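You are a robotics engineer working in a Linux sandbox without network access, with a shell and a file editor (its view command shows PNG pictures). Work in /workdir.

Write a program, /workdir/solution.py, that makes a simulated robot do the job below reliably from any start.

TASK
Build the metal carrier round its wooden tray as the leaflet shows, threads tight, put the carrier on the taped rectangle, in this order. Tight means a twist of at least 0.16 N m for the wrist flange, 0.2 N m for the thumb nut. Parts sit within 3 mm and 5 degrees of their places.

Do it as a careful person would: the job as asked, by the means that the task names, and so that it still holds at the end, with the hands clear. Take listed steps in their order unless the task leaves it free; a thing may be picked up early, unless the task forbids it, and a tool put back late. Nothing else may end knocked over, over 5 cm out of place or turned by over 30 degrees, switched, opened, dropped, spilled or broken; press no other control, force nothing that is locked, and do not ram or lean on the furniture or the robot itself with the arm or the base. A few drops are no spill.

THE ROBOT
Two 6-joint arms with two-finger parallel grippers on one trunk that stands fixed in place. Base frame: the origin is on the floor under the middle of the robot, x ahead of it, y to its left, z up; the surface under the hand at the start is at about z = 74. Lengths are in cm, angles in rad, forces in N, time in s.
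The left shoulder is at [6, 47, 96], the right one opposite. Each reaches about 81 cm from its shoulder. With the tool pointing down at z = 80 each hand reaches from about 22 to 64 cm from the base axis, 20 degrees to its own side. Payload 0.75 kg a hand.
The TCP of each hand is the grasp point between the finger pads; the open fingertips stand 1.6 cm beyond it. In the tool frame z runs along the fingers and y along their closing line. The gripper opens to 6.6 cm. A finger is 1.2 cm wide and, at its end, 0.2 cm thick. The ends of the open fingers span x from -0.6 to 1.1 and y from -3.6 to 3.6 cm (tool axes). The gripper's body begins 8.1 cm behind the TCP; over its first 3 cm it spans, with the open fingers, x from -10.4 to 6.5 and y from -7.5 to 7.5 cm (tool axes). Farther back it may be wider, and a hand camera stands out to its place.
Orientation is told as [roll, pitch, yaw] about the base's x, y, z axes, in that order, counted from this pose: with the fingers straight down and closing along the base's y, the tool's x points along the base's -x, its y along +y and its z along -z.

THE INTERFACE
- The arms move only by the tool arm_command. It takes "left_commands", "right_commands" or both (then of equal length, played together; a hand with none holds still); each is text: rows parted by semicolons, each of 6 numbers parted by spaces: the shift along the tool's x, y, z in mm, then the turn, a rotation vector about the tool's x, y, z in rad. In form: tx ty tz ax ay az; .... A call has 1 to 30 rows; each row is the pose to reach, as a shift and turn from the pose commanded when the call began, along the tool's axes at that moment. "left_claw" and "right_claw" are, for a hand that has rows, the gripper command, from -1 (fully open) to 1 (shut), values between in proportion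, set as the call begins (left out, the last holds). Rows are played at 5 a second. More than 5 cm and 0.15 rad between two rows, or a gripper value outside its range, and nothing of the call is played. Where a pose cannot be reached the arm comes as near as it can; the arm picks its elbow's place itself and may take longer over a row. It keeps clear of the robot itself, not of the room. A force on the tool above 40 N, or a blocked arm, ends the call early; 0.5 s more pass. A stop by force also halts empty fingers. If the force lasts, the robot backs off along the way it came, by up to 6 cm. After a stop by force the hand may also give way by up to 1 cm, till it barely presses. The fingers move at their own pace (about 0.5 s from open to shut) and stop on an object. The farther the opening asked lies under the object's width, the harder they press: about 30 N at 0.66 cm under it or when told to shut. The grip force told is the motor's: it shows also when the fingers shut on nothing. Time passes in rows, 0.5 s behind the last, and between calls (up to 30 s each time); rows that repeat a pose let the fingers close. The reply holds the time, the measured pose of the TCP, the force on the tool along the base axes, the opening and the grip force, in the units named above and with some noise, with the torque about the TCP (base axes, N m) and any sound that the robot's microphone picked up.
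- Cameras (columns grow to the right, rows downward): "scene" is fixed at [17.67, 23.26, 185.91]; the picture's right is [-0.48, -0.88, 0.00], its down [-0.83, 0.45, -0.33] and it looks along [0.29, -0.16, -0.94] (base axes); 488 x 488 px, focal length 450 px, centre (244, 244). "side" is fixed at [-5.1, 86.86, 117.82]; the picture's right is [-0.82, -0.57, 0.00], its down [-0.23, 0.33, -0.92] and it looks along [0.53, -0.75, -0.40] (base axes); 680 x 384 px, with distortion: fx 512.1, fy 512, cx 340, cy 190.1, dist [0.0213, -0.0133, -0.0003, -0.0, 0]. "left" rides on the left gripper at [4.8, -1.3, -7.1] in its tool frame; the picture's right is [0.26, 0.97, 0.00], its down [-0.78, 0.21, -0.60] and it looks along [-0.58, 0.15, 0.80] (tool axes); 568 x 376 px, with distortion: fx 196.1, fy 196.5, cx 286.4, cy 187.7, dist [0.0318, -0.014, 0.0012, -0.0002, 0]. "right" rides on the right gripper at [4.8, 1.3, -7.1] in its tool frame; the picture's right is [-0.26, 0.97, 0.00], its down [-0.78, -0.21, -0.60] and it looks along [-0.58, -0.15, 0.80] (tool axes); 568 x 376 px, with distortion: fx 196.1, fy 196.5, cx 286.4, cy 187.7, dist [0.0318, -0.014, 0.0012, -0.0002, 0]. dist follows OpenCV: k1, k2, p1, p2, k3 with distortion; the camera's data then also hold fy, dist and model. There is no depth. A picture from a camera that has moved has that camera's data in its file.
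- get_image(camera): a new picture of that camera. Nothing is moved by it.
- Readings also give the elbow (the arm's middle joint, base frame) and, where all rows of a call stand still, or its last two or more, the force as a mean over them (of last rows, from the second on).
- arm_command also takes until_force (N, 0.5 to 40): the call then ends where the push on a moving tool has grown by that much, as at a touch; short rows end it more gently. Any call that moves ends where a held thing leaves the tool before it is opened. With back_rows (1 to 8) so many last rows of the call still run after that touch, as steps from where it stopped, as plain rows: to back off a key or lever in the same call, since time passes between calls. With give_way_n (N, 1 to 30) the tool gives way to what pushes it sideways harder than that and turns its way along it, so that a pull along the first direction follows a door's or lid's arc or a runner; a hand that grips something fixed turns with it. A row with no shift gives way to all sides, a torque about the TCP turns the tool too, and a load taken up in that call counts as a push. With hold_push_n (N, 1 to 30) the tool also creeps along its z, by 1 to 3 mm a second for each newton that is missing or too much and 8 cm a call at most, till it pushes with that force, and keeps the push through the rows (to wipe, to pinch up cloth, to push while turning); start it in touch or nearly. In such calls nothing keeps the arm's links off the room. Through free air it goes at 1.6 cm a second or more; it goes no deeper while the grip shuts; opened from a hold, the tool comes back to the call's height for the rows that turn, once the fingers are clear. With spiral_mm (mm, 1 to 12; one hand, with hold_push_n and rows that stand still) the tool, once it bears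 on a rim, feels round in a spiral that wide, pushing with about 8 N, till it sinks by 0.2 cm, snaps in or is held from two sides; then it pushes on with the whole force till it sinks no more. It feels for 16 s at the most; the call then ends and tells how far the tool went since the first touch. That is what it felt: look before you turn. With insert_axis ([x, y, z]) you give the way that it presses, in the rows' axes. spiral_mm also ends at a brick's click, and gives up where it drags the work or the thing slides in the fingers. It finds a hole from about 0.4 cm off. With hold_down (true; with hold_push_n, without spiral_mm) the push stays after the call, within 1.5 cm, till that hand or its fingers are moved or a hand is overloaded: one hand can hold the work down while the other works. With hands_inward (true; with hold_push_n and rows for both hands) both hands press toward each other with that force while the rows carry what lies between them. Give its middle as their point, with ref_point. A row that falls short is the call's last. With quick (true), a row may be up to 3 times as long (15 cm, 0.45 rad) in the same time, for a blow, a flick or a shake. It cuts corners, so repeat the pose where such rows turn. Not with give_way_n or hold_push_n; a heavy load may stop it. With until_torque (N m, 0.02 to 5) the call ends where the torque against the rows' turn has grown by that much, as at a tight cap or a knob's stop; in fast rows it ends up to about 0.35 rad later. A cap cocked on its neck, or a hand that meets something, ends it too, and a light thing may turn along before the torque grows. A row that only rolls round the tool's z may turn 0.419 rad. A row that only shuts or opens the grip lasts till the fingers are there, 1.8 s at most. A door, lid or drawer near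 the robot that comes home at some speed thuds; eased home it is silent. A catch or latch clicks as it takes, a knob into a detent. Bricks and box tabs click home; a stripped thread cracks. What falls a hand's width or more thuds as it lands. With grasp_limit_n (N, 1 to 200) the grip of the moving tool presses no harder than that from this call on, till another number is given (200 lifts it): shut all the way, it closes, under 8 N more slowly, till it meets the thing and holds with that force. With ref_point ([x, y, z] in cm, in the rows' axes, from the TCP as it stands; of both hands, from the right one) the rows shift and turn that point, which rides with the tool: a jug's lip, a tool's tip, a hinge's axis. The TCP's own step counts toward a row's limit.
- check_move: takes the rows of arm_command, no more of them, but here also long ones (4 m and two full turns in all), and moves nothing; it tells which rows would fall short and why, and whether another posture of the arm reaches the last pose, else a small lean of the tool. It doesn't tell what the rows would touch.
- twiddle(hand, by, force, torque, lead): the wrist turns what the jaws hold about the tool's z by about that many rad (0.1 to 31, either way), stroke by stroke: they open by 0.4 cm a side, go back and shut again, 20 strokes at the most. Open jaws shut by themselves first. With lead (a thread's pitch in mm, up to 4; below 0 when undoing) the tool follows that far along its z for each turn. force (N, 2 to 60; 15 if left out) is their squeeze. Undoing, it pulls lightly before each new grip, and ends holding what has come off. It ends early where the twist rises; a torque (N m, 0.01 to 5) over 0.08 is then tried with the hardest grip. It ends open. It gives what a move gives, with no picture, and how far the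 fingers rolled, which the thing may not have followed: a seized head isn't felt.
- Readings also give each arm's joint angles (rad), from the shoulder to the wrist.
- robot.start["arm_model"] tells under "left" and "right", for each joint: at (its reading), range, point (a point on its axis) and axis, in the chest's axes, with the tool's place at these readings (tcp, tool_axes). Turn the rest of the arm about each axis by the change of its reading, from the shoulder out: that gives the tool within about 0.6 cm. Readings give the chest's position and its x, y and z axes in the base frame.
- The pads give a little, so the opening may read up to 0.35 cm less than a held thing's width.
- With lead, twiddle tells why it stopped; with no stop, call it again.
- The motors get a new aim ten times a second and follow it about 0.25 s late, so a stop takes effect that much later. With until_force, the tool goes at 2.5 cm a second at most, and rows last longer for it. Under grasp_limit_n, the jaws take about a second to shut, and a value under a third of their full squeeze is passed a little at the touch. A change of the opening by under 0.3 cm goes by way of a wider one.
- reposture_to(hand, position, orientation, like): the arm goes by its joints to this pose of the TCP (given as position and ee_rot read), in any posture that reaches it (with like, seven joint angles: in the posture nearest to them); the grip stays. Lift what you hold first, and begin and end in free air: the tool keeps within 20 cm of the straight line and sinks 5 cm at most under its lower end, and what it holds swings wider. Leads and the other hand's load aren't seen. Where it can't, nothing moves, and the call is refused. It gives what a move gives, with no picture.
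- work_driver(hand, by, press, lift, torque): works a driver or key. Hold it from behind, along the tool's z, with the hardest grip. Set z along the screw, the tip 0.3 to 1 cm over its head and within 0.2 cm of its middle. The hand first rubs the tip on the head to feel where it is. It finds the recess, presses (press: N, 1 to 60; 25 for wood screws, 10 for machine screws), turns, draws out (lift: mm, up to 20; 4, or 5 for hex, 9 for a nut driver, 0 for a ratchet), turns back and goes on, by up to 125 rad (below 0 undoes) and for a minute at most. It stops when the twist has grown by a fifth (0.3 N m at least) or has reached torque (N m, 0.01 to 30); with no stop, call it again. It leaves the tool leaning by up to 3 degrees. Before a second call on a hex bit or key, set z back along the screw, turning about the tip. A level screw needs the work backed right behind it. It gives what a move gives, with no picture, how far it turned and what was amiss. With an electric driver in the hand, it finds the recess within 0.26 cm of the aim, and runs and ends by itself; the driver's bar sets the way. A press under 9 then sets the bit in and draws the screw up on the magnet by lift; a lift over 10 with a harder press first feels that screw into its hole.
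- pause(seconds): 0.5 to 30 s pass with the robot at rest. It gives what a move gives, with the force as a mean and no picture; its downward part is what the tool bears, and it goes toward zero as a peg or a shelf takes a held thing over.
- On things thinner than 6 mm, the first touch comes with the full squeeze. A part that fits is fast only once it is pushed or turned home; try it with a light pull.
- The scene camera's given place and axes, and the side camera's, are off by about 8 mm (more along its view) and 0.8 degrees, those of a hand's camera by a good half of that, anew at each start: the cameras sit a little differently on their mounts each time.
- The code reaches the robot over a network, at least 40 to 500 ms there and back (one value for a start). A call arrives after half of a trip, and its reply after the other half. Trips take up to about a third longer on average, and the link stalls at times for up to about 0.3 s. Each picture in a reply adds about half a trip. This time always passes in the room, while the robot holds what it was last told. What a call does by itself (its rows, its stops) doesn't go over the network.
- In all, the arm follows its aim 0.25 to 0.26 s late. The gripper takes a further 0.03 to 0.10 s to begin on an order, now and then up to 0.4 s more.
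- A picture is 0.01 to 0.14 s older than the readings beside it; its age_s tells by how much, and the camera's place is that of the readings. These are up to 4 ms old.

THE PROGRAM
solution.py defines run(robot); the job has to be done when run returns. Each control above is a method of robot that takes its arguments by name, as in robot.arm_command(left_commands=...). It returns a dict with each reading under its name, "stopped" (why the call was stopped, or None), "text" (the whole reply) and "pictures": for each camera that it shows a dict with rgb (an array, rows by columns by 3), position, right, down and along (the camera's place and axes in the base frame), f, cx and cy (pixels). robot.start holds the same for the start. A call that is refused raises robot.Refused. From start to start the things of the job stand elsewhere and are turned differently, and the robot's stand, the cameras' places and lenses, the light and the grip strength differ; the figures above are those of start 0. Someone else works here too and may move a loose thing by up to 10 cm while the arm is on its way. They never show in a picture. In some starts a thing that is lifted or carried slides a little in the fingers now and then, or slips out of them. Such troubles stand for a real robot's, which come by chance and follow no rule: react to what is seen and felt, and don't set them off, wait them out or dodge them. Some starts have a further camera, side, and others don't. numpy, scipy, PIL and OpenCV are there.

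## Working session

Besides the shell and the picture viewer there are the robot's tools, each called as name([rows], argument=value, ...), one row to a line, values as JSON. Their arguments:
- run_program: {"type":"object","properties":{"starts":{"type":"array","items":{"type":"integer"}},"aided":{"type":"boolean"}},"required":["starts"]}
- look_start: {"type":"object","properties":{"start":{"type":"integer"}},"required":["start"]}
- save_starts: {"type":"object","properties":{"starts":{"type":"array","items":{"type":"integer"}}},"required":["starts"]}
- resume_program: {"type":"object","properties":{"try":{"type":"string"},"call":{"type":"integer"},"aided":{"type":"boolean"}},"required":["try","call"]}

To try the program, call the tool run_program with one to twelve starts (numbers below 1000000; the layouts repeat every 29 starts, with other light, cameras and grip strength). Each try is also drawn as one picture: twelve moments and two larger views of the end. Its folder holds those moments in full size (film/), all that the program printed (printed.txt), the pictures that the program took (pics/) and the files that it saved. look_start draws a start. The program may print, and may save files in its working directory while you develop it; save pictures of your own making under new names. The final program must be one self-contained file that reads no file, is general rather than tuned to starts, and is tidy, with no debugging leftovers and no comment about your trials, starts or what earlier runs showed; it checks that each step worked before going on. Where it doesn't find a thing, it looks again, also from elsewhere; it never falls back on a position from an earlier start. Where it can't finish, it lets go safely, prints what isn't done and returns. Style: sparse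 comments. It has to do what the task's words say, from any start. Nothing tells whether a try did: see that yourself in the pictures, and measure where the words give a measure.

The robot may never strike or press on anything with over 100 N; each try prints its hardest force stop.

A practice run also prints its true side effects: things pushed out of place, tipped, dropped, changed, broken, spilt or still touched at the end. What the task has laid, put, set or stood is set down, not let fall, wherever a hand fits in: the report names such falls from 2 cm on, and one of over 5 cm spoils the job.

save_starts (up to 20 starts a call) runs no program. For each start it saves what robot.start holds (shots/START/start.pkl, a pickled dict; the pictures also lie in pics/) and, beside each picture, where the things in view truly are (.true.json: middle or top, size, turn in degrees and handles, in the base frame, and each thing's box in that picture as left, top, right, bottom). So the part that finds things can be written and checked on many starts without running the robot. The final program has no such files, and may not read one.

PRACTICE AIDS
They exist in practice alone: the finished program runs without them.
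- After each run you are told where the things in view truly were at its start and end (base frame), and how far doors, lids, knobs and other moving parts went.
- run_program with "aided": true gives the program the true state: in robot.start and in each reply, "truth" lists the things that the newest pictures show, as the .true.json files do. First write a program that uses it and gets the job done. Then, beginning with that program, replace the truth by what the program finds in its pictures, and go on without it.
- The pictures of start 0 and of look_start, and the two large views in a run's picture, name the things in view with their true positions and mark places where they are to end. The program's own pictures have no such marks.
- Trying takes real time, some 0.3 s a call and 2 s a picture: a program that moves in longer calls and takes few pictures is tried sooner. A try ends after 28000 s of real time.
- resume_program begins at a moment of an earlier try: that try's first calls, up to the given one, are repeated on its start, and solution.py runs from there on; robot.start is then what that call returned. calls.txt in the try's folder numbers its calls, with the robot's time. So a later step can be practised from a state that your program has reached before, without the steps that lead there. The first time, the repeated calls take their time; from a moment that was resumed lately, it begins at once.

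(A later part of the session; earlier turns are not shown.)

```bash
cd /workdir && cat lg.sh && for s in 0 2 5 7 11 13 16 19 21 24 26 28; do echo "== $s"; grep -E '\* (DROP|LIES|TROUBLE|loaded|found|installed cart)' runs/019_start$s/log.txt | cut -c1-150 | grep -v LIES | head -24; done
```

```text
#!/bin/bash
# lg.sh RUN START [level] [from call] [to call]
f=runs/$(printf %03d $((10#$1)))_start$2/log.txt; pat='\] \*'; [ "$3" = 2 ] && pat='\] (\*|  [a-z<])'; [ "$3" = 3 ] && pat='\]'
grep -E "^\[[0-9]+ .*$pat" $f | grep -vE "> stops so far[^|]*$" | awk -v a=${4:-0} -v b=${5:-99999} '{n=substr($1,2)+0; if(n>=a&&n<=b)print}' | sed -E 's/ +/ /g; s/\[ /[/g; s/ \]/]/g; s/74\.0[01] //g; s/ t0\.[0-2]\)/)/g; s/fit pic //' | cut -c1-${W:-190}
== 0
[174 334s p55] * DROP cartridge (39.40 48.63 79.39 y-82.7 t0.4) 2 33
[177 337s p56] * TROUBLE the cartridge has slipped out check_hold<lodge2<install<persist
[206 380s p64] * installed cartridge [-0.01 0.27 -0.14|0.0 -0.6 0.2] T[-0.07 -6.62  1.7 ] y93 t91
[220 406s p66] * DROP cartridge (38.32 39.05 88.43 y47.3 t0.1) 28 55
[223 409s p67] * TROUBLE the cartridge has slipped out check_hold<lodge2<install<persist
[277 496s p84] * installed cartridge [-0.11 -0.01 0.01|0.0 -0.6 0.1] T[ 0.04 -3.17  1.7 ] y88 t91
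[288 525s p86] * DROP cartridge (43.64 26.12 80.83 y-103.4 t0.5) 42 43
[291 528s p87] * TROUBLE the cartridge has slipped out check_hold<lodge2<install<persist
[320 567s p95] * installed cartridge [0.01 0.03 -0.01|0.0 -0.2 0.1] T[0.08 0.15 1.7 ] y94 t91
[344 611s p101] * installed cartridge [0.04 0.11 -0.07|0.0 -0.5 0.3] T[-0.07  3.42  1.7 ] y-87 t91
[367 652s p107] * installed cartridge [0.05 -0.00 -0.08|-0.0 -1.1 -0.7] T[0.05 6.94 1.7 ] y96 t91
[369 655s p108] * loaded True 1 ['T[-0.15 -6.3   1.7 ] y92 t91', 'T[ 0.02 -3.27  1.7 ] y89 t91', 'T[0.1  0.15 1.7 ] y92 t91', 'T[-0.02  3.52  1.7 ] y-
[380 678s p111] * DROP plate (53.29 31.90 79.65 y-53.2 t2.6) 15 25
== 2
[159 298s p56] * DROP cartridge (43.61 40.99 93.22 y-90.0 t1.4) 15 51
[162 301s p57] * TROUBLE the cartridge has slipped out check_hold<lodge2<install<persist
[199 353s p67] * installed cartridge [0.11 0.25 0.24|0.0 -2.6 1.2] T[ 0.21 -6.6   1.7 ] y94 t91
[211 379s p69] * DROP cartridge (44.93 39.10 87.01 y-26.3 t2.5) 15 64
[214 382s p70] * TROUBLE the cartridge has slipped out check_hold<lodge2<install<persist
[243 428s p78] * installed cartridge [-0.58 -0.33 0.23|-0.0 -1.6 -1.0] T[ 0.19 -3.19  1.7 ] y-87 t91
[243 428s p78] * TROUBLE the cartridge cannot be brought to its place fetch<install<persist
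[248 439s p80] * TROUBLE the cartridge cannot be brought to its place fetch<install<persist
[270 480s p88] * TROUBLE the carrier was in the way of the cartridge make_way<fetch<install<persist
[306 552s p97] * TROUBLE the cartridge cannot be brought to its place fetch<install<persist
[316 566s p102] * TROUBLE the cartridge cannot be brought to its place fetch<install<persist
[316 566s p102] * TROUBLE the cartridge cannot be brought to its place fetch<install<persist
[316 566s p102] * TROUBLE the cartridge cannot be brought to its place fetch<install<persist
== 5
[162 344s p56] * DROP cartridge (39.60 50.04 79.55 y-102.0 t0.2) 2 35
[165 347s p57] * TROUBLE the cartridge has slipped out check_hold<lodge2<install<persist
[194 396s p65] * installed cartridge [-0.01 0.25 -0.15|0.0 -0.8 0.6] T[-0.12 -6.6   1.7 ] y93 t91
[205 417s p67] * DROP cartridge (43.05 48.79 79.75 y-90.3 t0.3) 3 48
[208 421s p68] * TROUBLE the cartridge has slipped out check_hold<lodge2<install<persist
[239 475s p76] * installed cartridge [0.02 0.03 0.01|-0.0 0.5 0.0] T[ 0.1  -3.52  1.7 ] y88 t91
[249 497s p78] * DROP cartridge (46.13 41.45 84.65 y-108.1 t0.7) 10 39
[252 500s p79] * TROUBLE the cartridge has slipped out check_hold<lodge2<install<persist
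[280 550s p87] * installed cartridge [0.07 0.24 0.02|0.0 -0.1 0.3] T[-0.02  0.06  1.7 ] y93 t91
[304 602s p93] * installed cartridge [-0.45 0.09 0.36|-0.0 -0.9 -0.0] T[-0.12  3.11  1.7 ] y-87 t91
[327 648s p99] * installed cartridge [0.10 -0.12 0.27|0.0 0.2 -0.5] T[0.02 6.59 1.7 ] y92 t91
[333 656s p102] * loaded True 3 ['T[-0.07 -6.47  1.7 ] y92 t91', 'T[ 0.1  -3.52  1.7 ] y89 t91', 'T[-0.02  0.28  1.7 ] y93 t91', 'T[-0.1   3.78  1.7 ]
[378 749s p117] * DROP plate (50.79 23.14 88.28 y-54.5 t6.0) 24 35
== 7
[135 279s p48] * DROP cartridge (37.22 39.11 79.74 y-91.9 t0.4) 2 52
[138 282s p49] * TROUBLE the cartridge has slipped out check_hold<lodge2<install<persist
[167 329s p57] * installed cartridge [-0.06 -0.14 -0.00|-0.0 0.3 0.1] T[-0.16 -7.07  1.7 ] y91 t91
[178 354s p59] * DROP cartridge (36.88 15.72 94.81 y-131.7 t0.0) 32 45
[181 357s p60] * TROUBLE the cartridge has slipped out check_hold<lodge2<install<persist
[212 408s p69] * installed cartridge [0.21 0.24 -0.04|-0.0 -0.1 -0.4] T[-0.28 -3.73  1.7 ] y-90 t91
[224 438s p71] * DROP cartridge (36.47 15.79 84.63 y50.9 t2.9) 40 45
[227 441s p72] * TROUBLE the cartridge has slipped out check_hold<lodge2<install<persist
[256 487s p80] * installed cartridge [-0.05 -0.09 0.18|0.0 -0.4 0.4] T[ 0.04 -0.14  1.7 ] y-89 t91
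[280 528s p86] * installed cartridge [-0.00 0.18 -0.07|-0.0 -0.3 -0.1] T[-0.16  3.14  1.7 ] y-87 t91
[304 574s p92] * installed cartridge [0.04 -0.27 -0.00|-0.0 -0.4 -0.3] T[-0.06  6.53  1.7 ] y93 t91
[306 577s p93] * loaded True 1 ['T[-0.21 -6.71  1.7 ] y92 t91', 'T[-0.26 -3.45  1.7 ] y-89 t91', 'T[0.05 0.01 1.7 ] y-89 t91', 'T[-0.08  3.2   1.7 ] y
[315 599s p95] * DROP plate (45.72 17.01 84.12 y-64.6 t0.3) 25 39
== 11
[152 298s p54] * DROP cartridge (27.81 17.34 79.58 y-115.7 t0.2) 18 22
[155 301s p55] * TROUBLE the cartridge has slipped out check_hold<lodge2<install<persist
[167 315s p60] * TROUBLE the cartridge has to be taken another way come_to<grasp<take<fetch<install<persist
[170 319s p61] * TROUBLE the cartridge has to be taken another way come_to<grasp<take<fetch<install<persist
[186 346s p63] * TROUBLE the fingers miss the cartridge grasp<take<fetch<install<persist
[193 360s p66] * TROUBLE the cartridge has to be taken another way come_to<grasp<take<fetch<install<persist
[205 377s p67] * TROUBLE the fingers miss the cartridge grasp<take<fetch<install<persist
[391 701s p126] * TROUBLE the cartridge has to be taken anew way_in<align<aim<insert<lodge<lodge2<install<persist
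[418 756s p131] * DROP cartridge (26.43 30.97 84.03 y121.3 t2.8) 7 34
== 13
[125 253s p42] * DROP cartridge (39.50 23.30 88.21 y95.2 t1.4) 30 57
[128 256s p43] * TROUBLE the cartridge has slipped out check_hold<lodge2<install<persist
[144 280s p46] * TROUBLE the fingers miss the cartridge grasp<take<fetch<install<persist
[158 301s p49] * TROUBLE the fingers miss the cartridge grasp<take<fetch<install<persist
[190 349s p57] * installed cartridge [-0.20 -0.22 0.02|0.0 0.5 -0.3] T[-0.01 -7.09  1.7 ] y92 t91
[202 371s p59] * DROP cartridge (39.58 31.69 83.78 y-105.8 t0.6) 8 46
[205 374s p60] * TROUBLE the cartridge has slipped out check_hold<lodge2<install<persist
[234 416s p68] * installed cartridge [-0.00 -0.16 -0.02|-0.0 0.6 0.0] T[ 0.22 -3.24  1.7 ] y-86 t91
[245 436s p70] * DROP cartridge (34.24 37.04 79.59 y-99.8 t1.7) 2 48
[248 439s p71] * TROUBLE the cartridge has slipped out check_hold<lodge2<install<persist
[280 493s p79] * installed cartridge [0.17 -0.08 0.05|0.0 0.2 -0.1] T[ 0.17 -0.19  1.7 ] y91 t91
[315 557s p87] * installed cartridge [-0.11 0.00 0.36|0.0 -0.9 0.3] T[0.08 3.28 1.7 ] y90 t91
[363 632s p99] * installed cartridge [-0.02 -0.26 -0.05|-0.0 -0.0 -0.2] T[-0.19  6.53  1.7 ] y93 t91
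[365 635s p100] * loaded True 1 ['T[-0.02 -6.6   1.7 ] y92 t91', 'T[-0.06 -3.48  1.7 ] y86 t91', 'T[ 0.   -0.06  1.7 ] y92 t91', 'T[-0.1   3.63  1.7 ]
[409 711s p114] * DROP plate (55.22 27.19 86.78 y15.1 t3.6) 10 53
== 16
[162 335s p62] * DROP cartridge (28.56 17.02 87.59 y-92.1 t0.6) 43 50
[165 338s p63] * TROUBLE the cartridge has slipped out check_hold<lodge2<install<persist
[194 382s p71] * installed cartridge [0.05 0.09 -0.06|-0.0 -1.0 -0.7] T[ 0.22 -6.8   1.7 ] y93 t91
[205 406s p73] * DROP cartridge (39.61 32.42 99.24 y18.9 t2.5) 24 60
[208 409s p74] * TROUBLE the cartridge has slipped out check_hold<lodge2<install<persist
[237 460s p82] * installed cartridge [-0.05 0.06 -0.04|0.0 0.5 -0.3] T[ 0.25 -3.49  1.7 ] y-86 t91
[245 477s p83] * TROUBLE the cartridge has slipped out check_hold<glance<take<fetch<install<persist
[261 502s p87] * DROP cartridge (38.10 39.46 80.90 y-101.0 t0.8) 13 46
[264 506s p88] * TROUBLE the cartridge has slipped out check_hold<lodge2<install<persist
[293 552s p96] * installed cartridge [0.02 -0.00 0.07|0.0 -0.0 0.2] T[ 0.07 -0.1   1.7 ] y93 t91
[317 600s p102] * installed cartridge [-0.20 -0.03 0.05|0.0 -0.7 0.1] T[0.18 3.42 1.7 ] y90 t91
[328 623s p104] * TROUBLE the carrier was in the way of the cartridge make_way<fetch<install<persist
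[352 661s p111] * installed cartridge [-0.16 -0.19 0.15|-0.0 -0.9 -1.1] T[0.17 6.7  1.7 ] y89 t91
[354 664s p112] * loaded True 1 ['T[ 0.01 -6.8   1.7 ] y91 t91', 'T[ 0.04 -3.2   1.7 ] y-88 t91', 'T[0.08 0.4  1.7 ] y-98 t91', 'T[0.13 3.3  1.7 ] y89
[417 781s p131] * DROP plate (37.59 10.13 79.15 y98.2 t0.2) 24 27
== 19
[239 434s p71] * DROP cartridge (44.04 5.87 84.42 y44.2 t0.4) 48 52
[242 437s p72] * TROUBLE the cartridge has slipped out check_hold<lodge2<install<persist
[270 472s p80] * installed cartridge [-0.02 0.24 -0.06|-0.0 0.4 1.0] T[-0.04 -6.64  1.7 ] y92 t91
[282 494s p82] * DROP cartridge (39.10 28.89 83.45 y-117.2 t0.6) 8 54
[285 497s p83] * TROUBLE the cartridge has slipped out check_hold<lodge2<install<persist
[313 536s p91] * installed cartridge [-0.45 -0.12 0.31|-0.0 0.1 0.1] T[ 0.12 -3.46  1.7 ] y-89 t91
[325 562s p93] * DROP cartridge (37.62 12.88 93.61 y60.4 t4.0) 54 65
[328 564s p94] * TROUBLE the cartridge has slipped out check_hold<lodge2<install<persist
[348 592s p99] * TROUBLE the fingers miss the cartridge grasp<take<fetch<install<persist
[381 641s p110] * installed cartridge [0.08 -0.02 0.09|-0.0 -0.0 -0.0] T[-0.01 -0.13  1.7 ] y93 t91
[394 663s p112] * TROUBLE the fingers miss the cartridge grasp<take<fetch<install<persist
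[490 811s p142] * installed cartridge [-0.08 0.36 0.00|0.0 -1.5 0.2] T[0.07 3.05 1.7 ] y-87 t91
[493 821s p143] * TROUBLE the cartridge is not where it should be measure<come_to<grasp<take<fetch<install<persist
[507 835s p150] * TROUBLE the cartridge cannot be brought to its place fetch<install<persist
[513 844s p153] * TROUBLE the cartridge has to be taken another way come_to<grasp<take<fetch<install<persist
[570 929s p172] * TROUBLE the cartridge does not sit right inspect<lodge<lodge2<install<persist
[577 943s p173] * TROUBLE the fingers do not get round the cartridge come_to<grasp<take<fetch<install<persist
[586 962s p175] * TROUBLE the fingers do not get round the cartridge come_to<grasp<take<fetch<install<persist
[587 964s p175] * TROUBLE the cartridge cannot be brought to its place fetch<install<persist
== 21
[178 342s p60] * DROP cartridge (36.93 29.49 80.61 y-104.2 t0.9) 19 42
[181 345s p61] * TROUBLE the cartridge has slipped out check_hold<lodge2<install<persist
[195 363s p66] * TROUBLE the fingers do not get round the cartridge come_to<grasp<take<fetch<install<persist
[202 371s p67] * TROUBLE the fingers do not get round the cartridge come_to<grasp<take<fetch<install<persist
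[211 383s p68] * TROUBLE the fingers do not get round the cartridge come_to<grasp<take<fetch<install<persist
[220 396s p69] * TROUBLE the fingers do not get round the cartridge come_to<grasp<take<fetch<install<persist
[230 410s p70] * TROUBLE the fingers do not get round the cartridge come_to<grasp<take<fetch<install<persist
[236 420s p71] * TROUBLE the fingers do not get round the cartridge come_to<grasp<take<fetch<install<persist
== 24
[144 246s p51] * DROP cartridge (36.21 25.41 79.65 y-109.6 t0.8) 13 21
[147 249s p52] * TROUBLE the cartridge has slipped out check_hold<lodge2<install<persist
[175 285s p60] * installed cartridge [0.02 0.29 -0.13|0.0 -0.6 0.3] T[ 0.19 -6.59  1.7 ] y-90 t91
[186 303s p62] * DROP cartridge (43.37 33.56 83.19 y-31.2 t0.4) 10 44
[189 306s p63] * TROUBLE the cartridge has slipped out check_hold<lodge2<install<persist
[240 383s p79] * installed cartridge [-0.27 -0.18 0.39|0.0 1.0 -1.3] T[ 0.14 -3.4   1.7 ] y-94 t91
[251 404s p81] * DROP cartridge (35.51 23.56 87.18 y-91.0 t0.8) 20 35
[254 407s p82] * TROUBLE the cartridge has slipped out check_hold<lodge2<install<persist
[295 472s p94] * installed cartridge [-0.07 0.28 0.38|0.0 -0.8 1.8] T[-0.04 -0.06  1.7 ] y-86 t91
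[318 512s p100] * installed cartridge [-0.48 -0.05 0.24|-0.0 -0.8 -0.5] T[0.21 3.4  1.7 ] y-90 t91
[320 518s p101] * TROUBLE the cartridge is not where it should be measure<come_to<grasp<take<fetch<install<persist
[340 542s p111] * TROUBLE the cartridge cannot be brought to its place fetch<install<persist
[371 598s p121] * TROUBLE the fingers miss the cartridge grasp<take<fetch<install<persist
[381 615s p126] * TROUBLE the cartridge is not where it should be measure<come_to<grasp<take<fetch<install<persist
[390 630s p130] * TROUBLE the cartridge is not where it should be measure<come_to<grasp<take<fetch<install<persist
[399 643s p134] * TROUBLE the cartridge is not where it should be measure<come_to<grasp<take<fetch<install<persist
[416 668s p138] * TROUBLE the fingers miss the cartridge grasp<take<regrip<<genexpr><fetch<install<persist
== 26
[56 127s p21] * TROUBLE the fingers miss the tray grasp<take<fetch<install<persist
[132 253s p43] * DROP cartridge (27.88 40.57 79.05 y-77.5 t0.5) 2 26
[135 256s p44] * TROUBLE the cartridge has slipped out check_hold<lodge2<install<persist
[164 294s p52] * installed cartridge [0.06 0.22 -0.16|0.0 -0.2 0.3] T[ 0.07 -6.64  1.7 ] y91 t91
[175 315s p54] * DROP cartridge (36.09 19.28 83.58 y43.7 t0.1) 41 47
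[178 318s p55] * TROUBLE the cartridge has slipped out check_hold<lodge2<install<persist
[192 338s p58] * TROUBLE the fingers do not get round the cartridge come_to<grasp<take<fetch<install<persist
[193 340s p58] * TROUBLE the cartridge cannot be brought to its place fetch<install<persist
[231 406s p69] * installed cartridge [-0.01 0.25 -0.06|0.0 -1.2 0.1] T[ 0.03 -3.46  1.7 ] y-86 t91
[242 423s p71] * DROP cartridge (31.14 41.63 79.80 y-74.8 t0.7) 2 39
[245 426s p72] * TROUBLE the cartridge has slipped out check_hold<lodge2<install<persist
[403 697s p114] * TROUBLE the cartridge has to be taken anew way_in<align<aim<insert<lodge<lodge2<install<persist
[616 1090s p166] * TROUBLE the cartridge does not go into its place insert<lodge<lodge2<install<persist
[630 1116s p170] * TROUBLE the cartridge has to be taken anew way_in<lodge<lodge2<install<persist
[709 1262s p190] * TROUBLE the cartridge has to be taken anew way_in<align<aim<insert<lodge<lodge2<install<persist
[787 1408s p210] * TROUBLE the cartridge has to be taken anew way_in<align<aim<insert<lodge<lodge2<install<persist
[878 1564s p232] * TROUBLE the cartridge has to be taken anew
    if D.cpu>16 or D.t>1500: say('* TROUBLE',trouble); raise RuntimeError('stop')
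== 28
[122 238s p44] * DROP cartridge (29.69 34.49 88.87 y-93.5 t0.3) 23 51
[125 241s p45] * TROUBLE the cartridge has slipped out check_hold<lodge2<install<persist
[153 279s p53] * installed cartridge [0.18 0.24 -0.13|-0.0 -0.3 -0.3] T[ 0.01 -6.6   1.7 ] y92 t91
[165 302s p55] * DROP cartridge (36.94 22.53 92.18 y51.5 t5.2) 41 52
[168 304s p56] * TROUBLE the cartridge has slipped out check_hold<lodge2<install<persist
[204 362s p66] * installed cartridge [-0.43 -0.01 0.23|0.0 -0.3 0.9] T[ 0.1 -3.5  1.7] y88 t91
[214 378s p68] * DROP cartridge (30.32 35.01 80.72 y-97.7 t1.0) 2 55
[217 381s p69] * TROUBLE the cartridge has slipped out check_hold<lodge2<install<persist
[276 492s p86] * TROUBLE the cartridge is not where it should be measure<sight<align<aim<insert<lodge<lodge2<put_aside<way_in<align<aim<insert<lodge<l
[290 508s p91] * TROUBLE the cartridge has to be taken anew way_in<lodge<lodge2<install<persist
[465 804s p142] * TROUBLE the cartridge has to be taken anew way_in<align<aim<insert<lodge<lodge2<install<persist
[550 948s p166] * installed cartridge [0.00 -0.24 -0.03|-0.0 -1.2 -0.0] T[ 0.15 -0.08  1.7 ] y90 t91
[649 1146s p190] * TROUBLE the cartridge has to be taken anew way_in<align<aim<insert<lodge<lodge2<install<persist
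[720 1265s p210] * TROUBLE the cartridge has to be taken anew way_in<align<aim<insert<lodge<lodge2<install<persist
[782 1377s p226] * TROUBLE the cartridge has to be taken anew way_in<align<aim<insert<lodge<lodge2<install<persist
[833 1461s p240] * TROUBLE the cartridge has to be taken anew way_in<align<aim<insert<lodge<lodge2<install<persist
[893 1567s p258] * TROUBLE the cartridge has to be taken anew
    if D.cpu>16 or D.t>1500: say('* TROUBLE',trouble); raise RuntimeError('stop')
```

```bash
cd /workdir && cat src/h_bench.py
```

```text
# ---------------------------------------------------------------- finding things

ENDS, ACROSS, ROUND = (0, PI), (-PI / 2, PI / 2), np.arange(24) * PI / 12
IN_GROOVE = spread(0.12, 0.1, 0.03, 0.001, 0.008, 0.018)
FLANKS = np.r_[grid((-6, -4, -2, 0), (-1, 1), [0]), grid((2.4, 3.8), (-0.65, 0.65), [0])]
SLIDING, ASTRAY = spread(0.5, 0, 0.5, 0, 0.1, 0), spread(0.2, 0.2, 0.3, 0.03, 0.03, 0.03)
FALLEN = {"cartridge": spread(0.9, 0.2, 0.45, 0.001, 0.06, 0.05), "plate": spread(0.08, 1.2, 0.3, 0.02, 0.03, 0.02)}


class Bench:
    """The things on the table, and what the cameras tell of them."""

    def __init__(self, robot):
        self.robot, self.sightings, self.mistakes = robot, [], []
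        self.left, self.right = self.arms = [Arm(robot, name) for name in SHOULDER]
        self.scene = Eye("scene", View(robot.start["pictures"]["scene"]).told)
        self.things, self.stand, self.table = [], stand_shape(), np.zeros((0, 2))
        self.parked, self.carrying = set(), None

        def make(name, shape, period, count=1, weight=0.3, side=0.0):
            made = [Thing(name, shape, period, weight, side) for _ in range(count)]
            self.things += made
            return made if count > 1 else made[0]

        self.leaflet = make("leaflet", leaflet_shape(), 2 * PI)
        self.tape = make("rectangle", tape_shape(), PI)
        self.carrier = make("carrier", carrier_shape(), 2 * PI)
        self.tray = make("tray", tray_shape(), PI, weight=0.8)
        self.pad = make("pad", pad_shape(), PI)
        self.rack = make("rack", rack_shape(), PI)
        self.head = make("head", head_shape(), PI, weight=4.0)
        self.flange = make("flange", flange_shape(), 0, side=1.17)
        self.nuts = make("nut", nut_shape(), 0, 2, side=PI / 2)
        self.couplers = make("coupler", coupler_shape(), 0, 2, side=PI / 2)
        self.cartridges = make("cartridge", cartridge_shape(), 2 * PI, 5, 0.6)
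        self.plates = make("plate", plate_shape(), PI, 2, 1.6)
        for i, cartridge in enumerate(self.cartridges):
            cartridge.ride(self.pad, Pose((0, PITCH * (i - 2), 1.37)), IN_GROOVE)
        for side, plate in zip(SIDES, self.plates):
            plate.ride(self.rack, Pose((2.5 * side, 0, 1)), spread(0.05, 0.25, 0.03, 0.003, 0.02, 0.01))
        self.nooks = [(t.name, t.base, t.rel) for t in self.cartridges + self.plates]

    def placed(self, *but):
        return [t for t in self.things if t.known and not any(t.on(b) for b in but)]

    def loose(self):
        return [t for t in (self.head, self.flange, *self.nuts, *self.couplers) if t.mark]

    @contextlib.contextmanager
    def supposing(self, *built):
        """Takes (thing, seat) pairs as built in; this and all that is done to the things is undone afterwards."""
        saved = [(t, dict(vars(t))) for t in self.things]
        for thing, seat in built:
            thing.ride(seat.base, seat.rel, seat.play)
        try:
            yield
        finally:
            for thing, state in saved:
                vars(thing).update(state)

    def picture(self, eye):
        view = View(self.robot.get_image(camera=eye.name)["pictures"][eye.name])
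        view.eye, view.q = eye, eye.angles_of(view)
        return view

    def screens(self, view, cam, pose, radius, *but):
        """What may hide a thing of that size and pose, in the camera's frame."""
        out, back, to = [], cam.inv, pose.p - cam.p
        for arm in self.arms:
            if arm is view.eye or arm not in self.parked:
                out.append(((finger_shape if arm is view.eye else hand_shape)(round(arm.width, 1)), back @ arm.pose, 0.12))
        for t in self.placed():
            d = t.pose.p - cam.p
            gap = norm(d - np.clip(d @ to / (to @ to), 0, 1) * to)
            if t not in but and len(t.shape.solids) and gap < radius + t.radius:
                out.append((t.shape, back @ t.pose, 0.06))
        return out

    def fit(self, view, thing, pose, cov, whole=False):
        """Fits a thing near a pose with that covariance; whole takes in what rides on it."""
        cam, J = view.eye.camera(view.q)
        riders = [t for t in self.things if t.base is thing]
        shape = thing.shape
        if whole and riders:
            shape = Shape().add(shape, Pose())
            shape.spots = thing.shape.spots
            for t in riders:
                shape.add(t.shape, t.rel)
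        J = lever(pose.p - cam.p) @ J
        if thing.base is view.eye:
            J[:, :6] = 0
        doubt = 2 * J @ view.eye.cov @ J.T + spread(0.03, 0.03, 0.05, 0.002, 0.002, 0.002)
        others = self.screens(view, cam, pose, thing.radius, thing, *riders)
        others += [(t.shape, cam.inv @ pose @ t.rel, 0.06) for t in riders if not whole]
        fit = Fit(view, shape, cam.inv @ pose, turned(cov + doubt, cam.R.T), others)
        fit.pose, fit.doubt = cam @ fit.rel, doubt
        return fit

    def record(self, view, mark, fit):
        self.sightings.append(Sighting(view, mark, fit))
        recent = [s for s in self.sightings[:-90] if s.mark is None or any(t.mark is s.mark for t in self.things)]
        self.sightings = recent + self.sightings[-90:]
        adjust([*self.arms, self.scene], self.sightings)

    def candidates(self, view, thing, near, ease):
        """Fits at the places whose colours suit the thing best. A cartridge may lie on top of other things."""
        cam, lying = view.eye.camera(view.q)[0], thing in self.cartridges
        step = 0.5 if thing.side else 0.7 if lying else 1.3
        at = grid(np.arange(16, 100, step), np.arange(-85, 80, step), [TABLE + 0.5 + 0.6 * lying])
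        at = at[view.inside(view.project(cam.inv(at)), -20 * (not thing.side)) & (cam.inv(at)[:, 2] > 5)]
        if view.eye is not self.scene:
            at = at[norm(at - cam.p, axis=1) < 52 + thing.radius]
        if thing.last is not None:
            at = at[self.inland(at) > -1.5]
        if near is not None:
            at = at[norm((at - near)[:, :2], axis=1) < 7]
        taken = boxes_of((t.shape, t.pose) for t in self.placed(thing))
        for _ in range(3 * lying * bool(len(at))):
            at[box_gaps(taken, at[:, None], 0) < 0.7, 2] += 1
        at = at[box_gaps(taken, at[:, None], 0) > 0.4] if len(at) else at
        if not len(at):
            return []
        size = max(1, round(0.5 * step * view.f[0] / np.median(norm(at - cam.p, axis=1))))
        at[:, 2] = at[:, 2] + 0.1 if lying else TABLE
        yaws = np.arange(0, max(thing.period, 0.1) - 0.01, PI / (6 if thing.side else 18))
        maps = view.soften("colours", size)
        scores = np.array([tint(view, thing.shape.spots, cam.inv @ Pose(at, Rz(yaw)), maps) for yaw in yaws]).ravel()
        tried = np.c_[np.tile(at, (len(yaws), 1)), np.repeat(yaws, len(at))]
        best = np.argsort(-scores)[:30000 if lying else 3000]
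        best = best[scores[best] > 0.55]
        if not len(best):
            return []
        poses, scores = Pose(tried[best, :3], Rz(tried[best, 3])), scores[best]
        if lying:
            scores = np.where(self.doubles(thing, cam.p, poses, ease), -np.inf,
                              scores + lined(view, FLANKS, cam.inv @ poses, size + 1))
        groups = [np.where((poses.p[:, 2] > TABLE + 1.5) == high, scores, -np.inf) for high in (False, True)]
        count = 7 if lying else 5 if near is None else 3
        best = [i for group in groups for i in peaks(tried[best] * (1, 1, 0, 8 * (not thing.side)), group, 3.0, count)]
        cov = spread(0.8 * step, 0.8 * step, 0.01, 0.001, 0.001, (0.2 if thing.side else 0.08) if thing.period else 0.001)
        cov += lying * spread(0.4, 0.4, 0.5, 0.05, 0.05, 0)
        fits = [self.fit(view, thing, poses[i] @ Pose(R=Rz(yaw)), cov, True) for i in best
                for yaw in (yaws if thing.side else [0])]
        return [fit for fit in fits if not lying or box_gaps(taken, fit.pose(thing.shape.balls()[:, :3]), 0) > 0
                and not self.doubles(thing, cam.p, fit.pose, ease)]

    def doubles(self, thing, eye, poses, ease):
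        """Whether a cartridge at these poses would cover a known one, or a groove of the tray, which looks much alike."""
        rays, out = poses(vec((-3, 0, 0), (3, 0, 0))) - eye, False
        grooves = [base.pose @ rel for _, base, rel in self.nooks if base is self.tray and base.known]
        for pose in grooves + [t.pose for t in self.placed(thing) if t.name == thing.name]:
            off = eye + rays * (pose.p[2] - eye[2]) / rays[..., 2:] - pose.p
            out = out | (np.abs(off @ Rz(pose.yaw)[:, :2]) < (9, 2.2 - 7 * ease)).all((-1, -2))
        return out

    def nestled(self, view, thing):
        """Fits in the empty places that are made for such a thing, each with its base."""
        out, like = [], [t.pose.p for t in self.placed() if t.name == thing.name]
        for name, base, rel in self.nooks:
            if name == thing.name and base.known and all(norm(p - base.pose(rel.p)) > 1.5 for p in like):
                if not thing.side or norm((base.pose(rel.p) - thing.last)[:2]) < 2.5:
                    cov = turned(FALLEN.get(name, 4 * ASTRAY), base.pose.R)
                    out += [(self.fit(view, thing, base.pose @ rel @ Pose(R=Rz(yaw)), cov), base)
                            for yaw in ENDS[:1 + (thing.period > PI)]]
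        return out

    def credible(self, view, thing, fit, nested, ease):
        """Shiny metal that lies on its side mirrors the table, so less of its outline shows."""
        part, share, both_ways = (0.35, 0.78, 1.55) if thing in self.cartridges else (0.35, 0.65, 1.45)
        if thing.side and view.eye is self.scene:
            part, share, both_ways = 0.5, 0.65, 1.7
        elif thing.side:
            part, share, both_ways = 0.6, 0.88 if nested else 0.58 if thing.period else 0.78, 1.55
        return fit.part > part and fit.share > share - ease and (nested or fit.share + fit.tint > both_ways - ease)

    def hunt(self, view, thing, ease=0.0, near=None):
        """Looks for a thing all over a picture, or near a point."""
        thing.tip(0.0)
        nested = self.nestled(view, thing) if thing.origin and near is None and view.eye is not self.scene else []
        found = [(fit, base, 0.0) for fit, base in nested if self.credible(view, thing, fit, True, ease)]
        for tilt in (0.0, thing.side, PI) if thing.side and thing.last is not None else [0.0] * (thing not in self.plates):
            thing.tip(tilt)
            found += [(fit, self.pad if thing in self.cartridges else None, tilt)
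                      for fit in self.candidates(view, thing, near, ease) if self.credible(view, thing, fit, False, ease)]
        if near is None:
            found = [f for f in found if all(norm(f[0].pose.p - p) > 2.5 for t, p in self.mistakes if t is thing)]
        if not found:
            return False
        away = [0 if thing.last is None else norm((fit.pose.p - thing.last)[:2]) for fit, *_ in found]
        fit, base, tilt = found[np.argmax([fit.score - 0.004 * far for (fit, *_), far in zip(found, away)])]
        if thing.side:
            fit, base, tilt = max((f for f in found if norm(f[0].pose.p - fit.pose.p) < 2.5),
                                  key=lambda f: f[0].length * (f[0].share - 0.58))
        thing.tip(tilt)
        if base:
            thing.ride(base, base.pose.inv @ fit.pose, ASTRAY)
        else:
            thing.stand(fit.pose)
            self.record(view, thing.mark, fit)
        return True

    def spot(self, view, thing, wide=(1, 5), least=0.15, whole=False):
        """Fits a thing that should be about where it was, and moves it there; None where it does not show."""
        if thing.base is None:
            known = thing.mark.cov
            loose = spread(0.25, 0.25, 0.004, 0.0004, 0.0004, (0.06 if thing.side else 0.02) if thing.period else 0.0002)
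        else:
            known, loose = np.zeros((6, 6)), turned(thing.play, thing.base.pose.R)
        held, fit = thing.base in self.arms, None
        enough = 0.68 if thing is self.tray and thing.mark and thing.last is None else 0.55  # its grooves look alike
        for k in wide:
            guess, cov, again = thing.pose, known + k * k * loose, k > wide[0]
            if again and held:
                swing = lever(thing.rel.p - thing.base.grip.pad)
                guess, cov = guess.shifted(-0.6 * EZ), 2 * loose + turned(swing @ SLIDING @ swing.T, thing.base.pose.R)
            elif again and not thing.side:
                cov = cov + spread(0, 0, 0.2, 0.008, 0.008, 0)
            new = self.fit(view, thing, guess, cov, whole)
            if new.part < max(least, 0.12 * again):
                break
            if new.share > (fit.share + 0.05 if fit else enough) and new.share + 0.4 * new.tint > 0.85 and new.off < 5:
                fit = new
                if again and held:
                    thing.home = thing.base.pose.inv @ fit.pose
                if not held and (fit.share > 0.7 or not whole):
                    break
        if fit is None:
            return None
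        if thing.base is None:
            d = fit.pose.minus(thing.pose) * (1, 1, 0, 0, 0, thing.period > 0)
            if d @ np.linalg.solve(known + fit.doubt + spread(0.07, 0.07, 1, 1, 1, 0.006), d) > 25:
                thing.stand(fit.pose)
            self.record(view, thing.mark, fit)
            reconcile([thing], [view], [(view, thing, fit)])
        else:
            thing.put(fit.pose)
        return fit

    def measure(self, views, thing, near=None):
        """Measures a thing anew, along with what it rides on and with another stack near it."""
        stack = list(dict.fromkeys((near.stack if near else []) + thing.stack))
        fits = [(view, t, self.spot(view, t, (1.5, 4) if t.base else (1, 5), 0.015)) for view in views for t in stack]
        fits = [triple for triple in fits if triple[2]]
        reconcile(stack, views, fits)
        for some in ([thing], (near or thing).stack):
            if all(t not in some for _, t, _ in fits):
                raise Unseen(some[-1])

    def spot_fingers(self, view):
        arm = view.eye
        cam, J = arm.camera(view.q)
        J = both(cam.R.T) @ lever(arm.pose.p - cam.p) @ J[:, 6:]
        cov = J @ arm.cov[6:, 6:] @ J.T + spread(0.03, 0.03, 0.03, 0.001, 0.001, 0.001)
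        fit = Fit(view, finger_shape(round(arm.width, 2)), cam.inv @ arm.pose, cov)
        if fit.share > 0.45:
            self.record(view, None, fit)

    def other(self, arm):
        return next(a for a in self.arms if a is not arm)

    def room(self, arm, *but, width=None):
        """A function of joint angles: the gap between the arm and everything but these things.

        With a width it is for an empty hand opened so far, and the other arm is taken to be out of the way.
        """
        boxes = boxes_of([(self.stand, Pose())] + [(t.shape, t.pose) for t in self.placed(arm, *but)])
        balls = []
        if width is None:
            width = arm.width
            balls = [np.c_[(arm.pose.inv @ t.pose)(t.shape.balls()[:, :3]), t.shape.balls()[:, 3]]
                     for t in self.placed() if t.on(arm)]
            centres, radii = arm_balls(self.other(arm).name, self.other(arm).angles, OPEN)
            big = radii > 1.2
            cubes = np.tile(I3, (big.sum(), 1, 1)), centres[big], radii[big, None] + 2 * np.ones(3)
            boxes = [np.concatenate(pair) for pair in zip(boxes, cubes)]

        def gaps(q):
            out = [np.zeros(0)]
            for i in range(0, len(q), 24):
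                centres, radii = arm_balls(arm.name, q[i:i + 24], width, balls)
                out.append(np.minimum(box_gaps(boxes, centres, radii), (centres[..., 2] - radii).min(-1) - TABLE))
            return np.concatenate(out)
        return gaps

    def margin(self, arm):
        J = arm.camera(arm.q)[1][:3]
        return 1.5 + min(3.5, 2 * np.sqrt(np.trace(J @ arm.cov @ J.T)))

    def draw_in(self, arm, most):
        """Brings a heavy load nearer to the shoulder, which is too weak to raise it from afar."""
        if arm.load > HEAVY and arm.burden(arm.angles)[1] > most:
            far, bearing = grid(np.arange(1, 10), np.linspace(-1.2, 1.2, 9)).T
            poses = arm.pose.shifted(far[:, None] * (Rz(bearing) @ unit((SHOULDER[arm.name] - arm.pose.p) * (1, 1, 0))))
            q, room = joints(arm.name, poses), self.room(arm)
            free = np.minimum.accumulate(room(q).reshape(9, -1)).ravel() > min(1.2, room(arm.angles[None])[0] - 0.1)
            if free.any():
                arm.line(poses[free][np.argmin((np.maximum(arm.burden(q)[:, 1], most) + 0.003 * far)[free])], 0.8)

    def go(self, arm, goal, step=3.2):
        """Takes the tool to a pose by a free way."""
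        self.parked.discard(arm)
        for i in range(3):
            self.draw_in(arm, STRENGTH - 0.05 * i)
            legs = route(arm.name, arm.angles, joints(arm.name, goal), self.room(arm), self.margin(arm))
            if legs is None:
                raise Trouble(f"the {arm.name} arm has no free way")
            if arm.follow(legs, step):
                return
            self.check_hold(arm)
            step = 0.5 * step
        raise Trouble(f"the {arm.name} arm is held up")

    def travel(self, arm, goal):
        if self.other(arm) not in self.parked and not self.holding(self.other(arm)):
            self.park(self.other(arm))
        self.go(arm, goal, 2.4 if self.holding(arm) else 3.2)

    def holding(self, arm):
        return next((t for t in self.things if t.base is arm), None)

    def check_hold(self, arm):
        thing = self.holding(arm)
        if thing and (arm.width < 0.6 * arm.grip.width or arm.squeeze < 3):
            thing.lose()
            arm.bear(0)
            raise Trouble(f"the {thing.name} has slipped out")

    def best(self, arm, poses, cost, gap):
        """Index of the cheapest of the tool poses that the arm can take with that gap to everything, or None."""
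        cost = cost + arm.strain(poses)
        order = np.argsort(cost)[:np.isfinite(cost).sum()]
        room = self.room(arm)
        for i in range(0, len(order), 24):
            some = order[i:i + 24]
            free = some[room(joints(arm.name, poses[some])) > gap]
            if len(free):
                return free[0]
        return None

    def way(self, arm, poses):
        return norm((joints(arm.name, poses) - arm.angles) * (1.5, 1.5, 1, 0.6, 0.6, 0.5), axis=-1)

    def vantages(self, arm, point, near, far, count=1500, slant=0.3):
        """Tool poses from which the hand's camera has a point in plain view."""
        lean = rng.normal(size=(count, 3)) * (slant, slant, 0) * rng.uniform(0, 1.3, (count, 1))
        R = exp(lean) @ Rz(rng.uniform(-PI, PI, count)) @ DOWN
        sight = unit(np.c_[rng.uniform(-0.25, 0.25, count), rng.uniform(-0.55, -0.2, count), np.ones(count)])
        held = arm.mount(sight * rng.uniform(near, far, (count, 1)))
        return Pose(point - (R @ held[..., None])[..., 0], R)

    def park(self, arm, turn=0):
        """Folds the arm to where it hides little of the table from the scene camera."""
        az, radius, z = grid(-SIGN[arm.name] * np.linspace(-0.7, 0.9, 9), (21, 26), (97, 104)).T
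        poses = Pose(np.c_[6 + radius * np.cos(az), SHOULDER[arm.name][1] + radius * np.sin(az), z], Rz(az) @ DOWN)
        q = joints(arm.name, poses)
        centres = np.concatenate([arm_balls(arm.name, q, OPEN)[0][:, -15:], chain(arm.name, q)[2][:, 2:4]], 1)
        eye = self.scene.mount.p
        shade = eye + (centres - eye) * (eye[2] - TABLE) / np.maximum(eye[2] - centres[..., 2:], 1)
        cost = (ramp(shade[..., 0], 14, 26) * ramp(shade[..., 0], 95, 80) * ramp(np.abs(shade[..., 1]), 68, 52)).sum(1)
        cost = cost + 3 * ramp(np.abs(poses.p[:, 1]), 47, 33) + turn * rng.uniform(0, 30, len(q))
        i = self.best(arm, poses, cost + 0.3 * self.way(arm, poses), 3.0)
        if i is not None and self.way(arm, poses[i]) > 0.1:
            self.go(arm, poses[i])
        self.parked.add(arm)

    def outline(self, view):
        """Adds what the picture shows of the table's top."""
        xy = grid(np.arange(16, 100, 0.5), np.arange(-90, 90, 0.5))
        uv = view.project(view.eye.camera(view.q)[0].inv(np.c_[xy, np.full(len(xy), TABLE)]))
        green = (view.pick(view.colours, GROUND, uv, 0) > 0.8).astype(np.uint8).reshape(-1, 360)
        green = cv2.morphologyEx(green, cv2.MORPH_OPEN, np.ones((7, 7), np.uint8))
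        pts = np.r_[self.table, xy[green.ravel() > 0]]
        if len(pts) > 50:
            self.table = pts[ConvexHull(pts).vertices]

    def inland(self, xy):
        """How far points lie within the table's edge."""
        sides = ConvexHull(self.table).equations
        return -(xy[..., :2] @ sides[:, :2].T + sides[:, 2]).max(-1)

    def missing(self):
        return [t for t in self.things if t.base is None and t.mark is None]

    def survey(self):
        """Finds all that is missing in the scene picture, with the arms out of the way."""
        for turn in range(3):
            if self.missing():
                for arm in self.arms:
                    self.park(arm, turn)
                view = self.picture(self.scene)
                for ease in (0.0, 0.1 * turn + 0.1):
                    for thing in self.missing():
                        self.hunt(view, thing, ease=ease)
                self.outline(view)

    def calibrate(self, arm, views=7):
        """Looks at the large things from many sides, to learn the errors of the arm's readings."""
        large = [t for t in (self.carrier, self.tray, self.head, self.rack) if t.mark]
        good = 0
        for i in range(2 * views):
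            far = norm([(t.pose.p - SHOULDER[arm.name])[:2] for t in large], axis=1)
            target = large[np.argmin(far + rng.uniform(0, 25, len(large)) * (i > 0) - 20 * (np.arange(len(large)) == 0))]
            poses = self.vantages(arm, target.pose.p + EZ, 24, 38, 600)
            poses = poses[np.isfinite(arm.strain(poses))]
            news = [np.linalg.slogdet(np.eye(6) + np.diag([400] * 3 + [2e5] * 3) @ J @ arm.cov @ J.T)[1]
                    for J in (arm.camera(q)[1] for q in joints(arm.name, poses))]
            k = self.best(arm, poses, 1.5 * self.way(arm, poses) - 2 * np.array(news), self.margin(arm) + 1)
            if k is None:
                continue
            self.travel(arm, poses[k])
            view = self.picture(arm)
            if good < 3:
                self.spot_fingers(view)
            if self.spot(view, target, least=0.3):
                good += 1
                for thing in (self.tape, self.flange, *large, *self.nuts):
                    if thing is not target and thing.mark and norm(thing.pose.p - arm.pose.p) < 32:
                        self.spot(view, thing, (1,), 0.4)
            if good == views:
                return
        raise Trouble(f"the {arm.name} camera does not make out the parts")

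    def approach(self, point, near, far, arms, slant=0.3, rate=lambda sights: 4 * (1 - unit(sights)[:, 2])):
        """Brings the camera of one of the arms to where it sees a point well; rate judges the lines of sight."""
        for more, arm in itertools.product((0, 10), arms):
            poses = self.vantages(arm, point, near + more, far + more, int(16000 * slant ** 2), slant)
            poses = poses[np.isfinite(arm.strain(poses))]
            eyes = poses(arm.mount.p)
            cost = self.way(arm, poses) + rate(eyes - point)
            screens = [(t.shape, t.pose) for t in self.placed() if t.radius > 5 and 2 < norm((t.pose.p - point)[:2]) < 30]
            for shape, pose in screens + [(hand_shape(OPEN), self.other(arm).pose)] * bool(self.holding(self.other(arm))):
                cost += 6 * shape.hides(pose.inv(point + 3 * EZ), pose.inv(eyes), 0.3)
            k = self.best(arm, poses, cost, self.margin(arm) + 0.5)
            if k is not None:
                self.travel(arm, poses[k])
                return arm
        return None

    def look(self, point, near=16, far=26):
        """A picture of a point from the hand that gets there more easily, or None."""
        arms = sorted(self.arms, key=lambda a: norm(point - SHOULDER[a.name]) + 10 * (a in self.parked))
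        arm = self.approach(point, near, far, [a for a in arms if not self.holding(a)])
        return arm and self.picture(arm)

    def confirm(self, thing, ease=0.0):
        """A close view that shows a thing where it is thought to be, or None. It also shows how a round part lies."""
        for _ in range(3):
            at, tilt = thing.pose.p, thing.tilt
            view = self.look(at + EZ, 14 + thing.radius, 22 + thing.radius)
            if not view or not (self.hunt(view, thing, ease, at) if thing.side and thing.mark else
                                self.spot(view, thing, least=0.25, whole=True)):
                thing.tip(tilt)
            elif norm(thing.pose.p - at) < 3:
                return view
        return None

    def dismiss(self, thing):
        """What was taken for the thing is something else."""
        self.mistakes.append((thing, thing.pose.p))
        thing.base = thing.mark = None

    def search(self, thing):
        """Views that may show a thing: round its last places, from the scene camera, then all over the table."""
        for at in 2 * [at for at in (thing.last, thing.origin and thing.origin.p) if at is not None]:
            yield self.look(np.r_[at[:2] + rng.normal(size=2), TABLE], 24, 34)
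        for turn in range(2):
            for arm in self.arms:
                self.park(arm, turn)
            yield self.picture(self.scene)
        for x, y in grid((46, 28, 64), (0, 26, 52, -26, -52)):
            yield self.look(vec(x, y, TABLE), 28, 38)

    def find(self, thing):
        for ease in (0.0, 0.15):
            self.mistakes = [m for m in self.mistakes if not (ease and thing.side)]
            for view in filter(None, self.search(thing)):
                if self.hunt(view, thing, ease):
                    again = self.confirm(thing, ease)
                    if again and thing.base:
                        with contextlib.suppress(Unseen):
                            self.measure([view, again], thing)
                        thing.home = thing.rel
                    if again:
                        return
                    self.dismiss(thing)
        raise Lost(f"the {thing.name} is nowhere to be seen")
```

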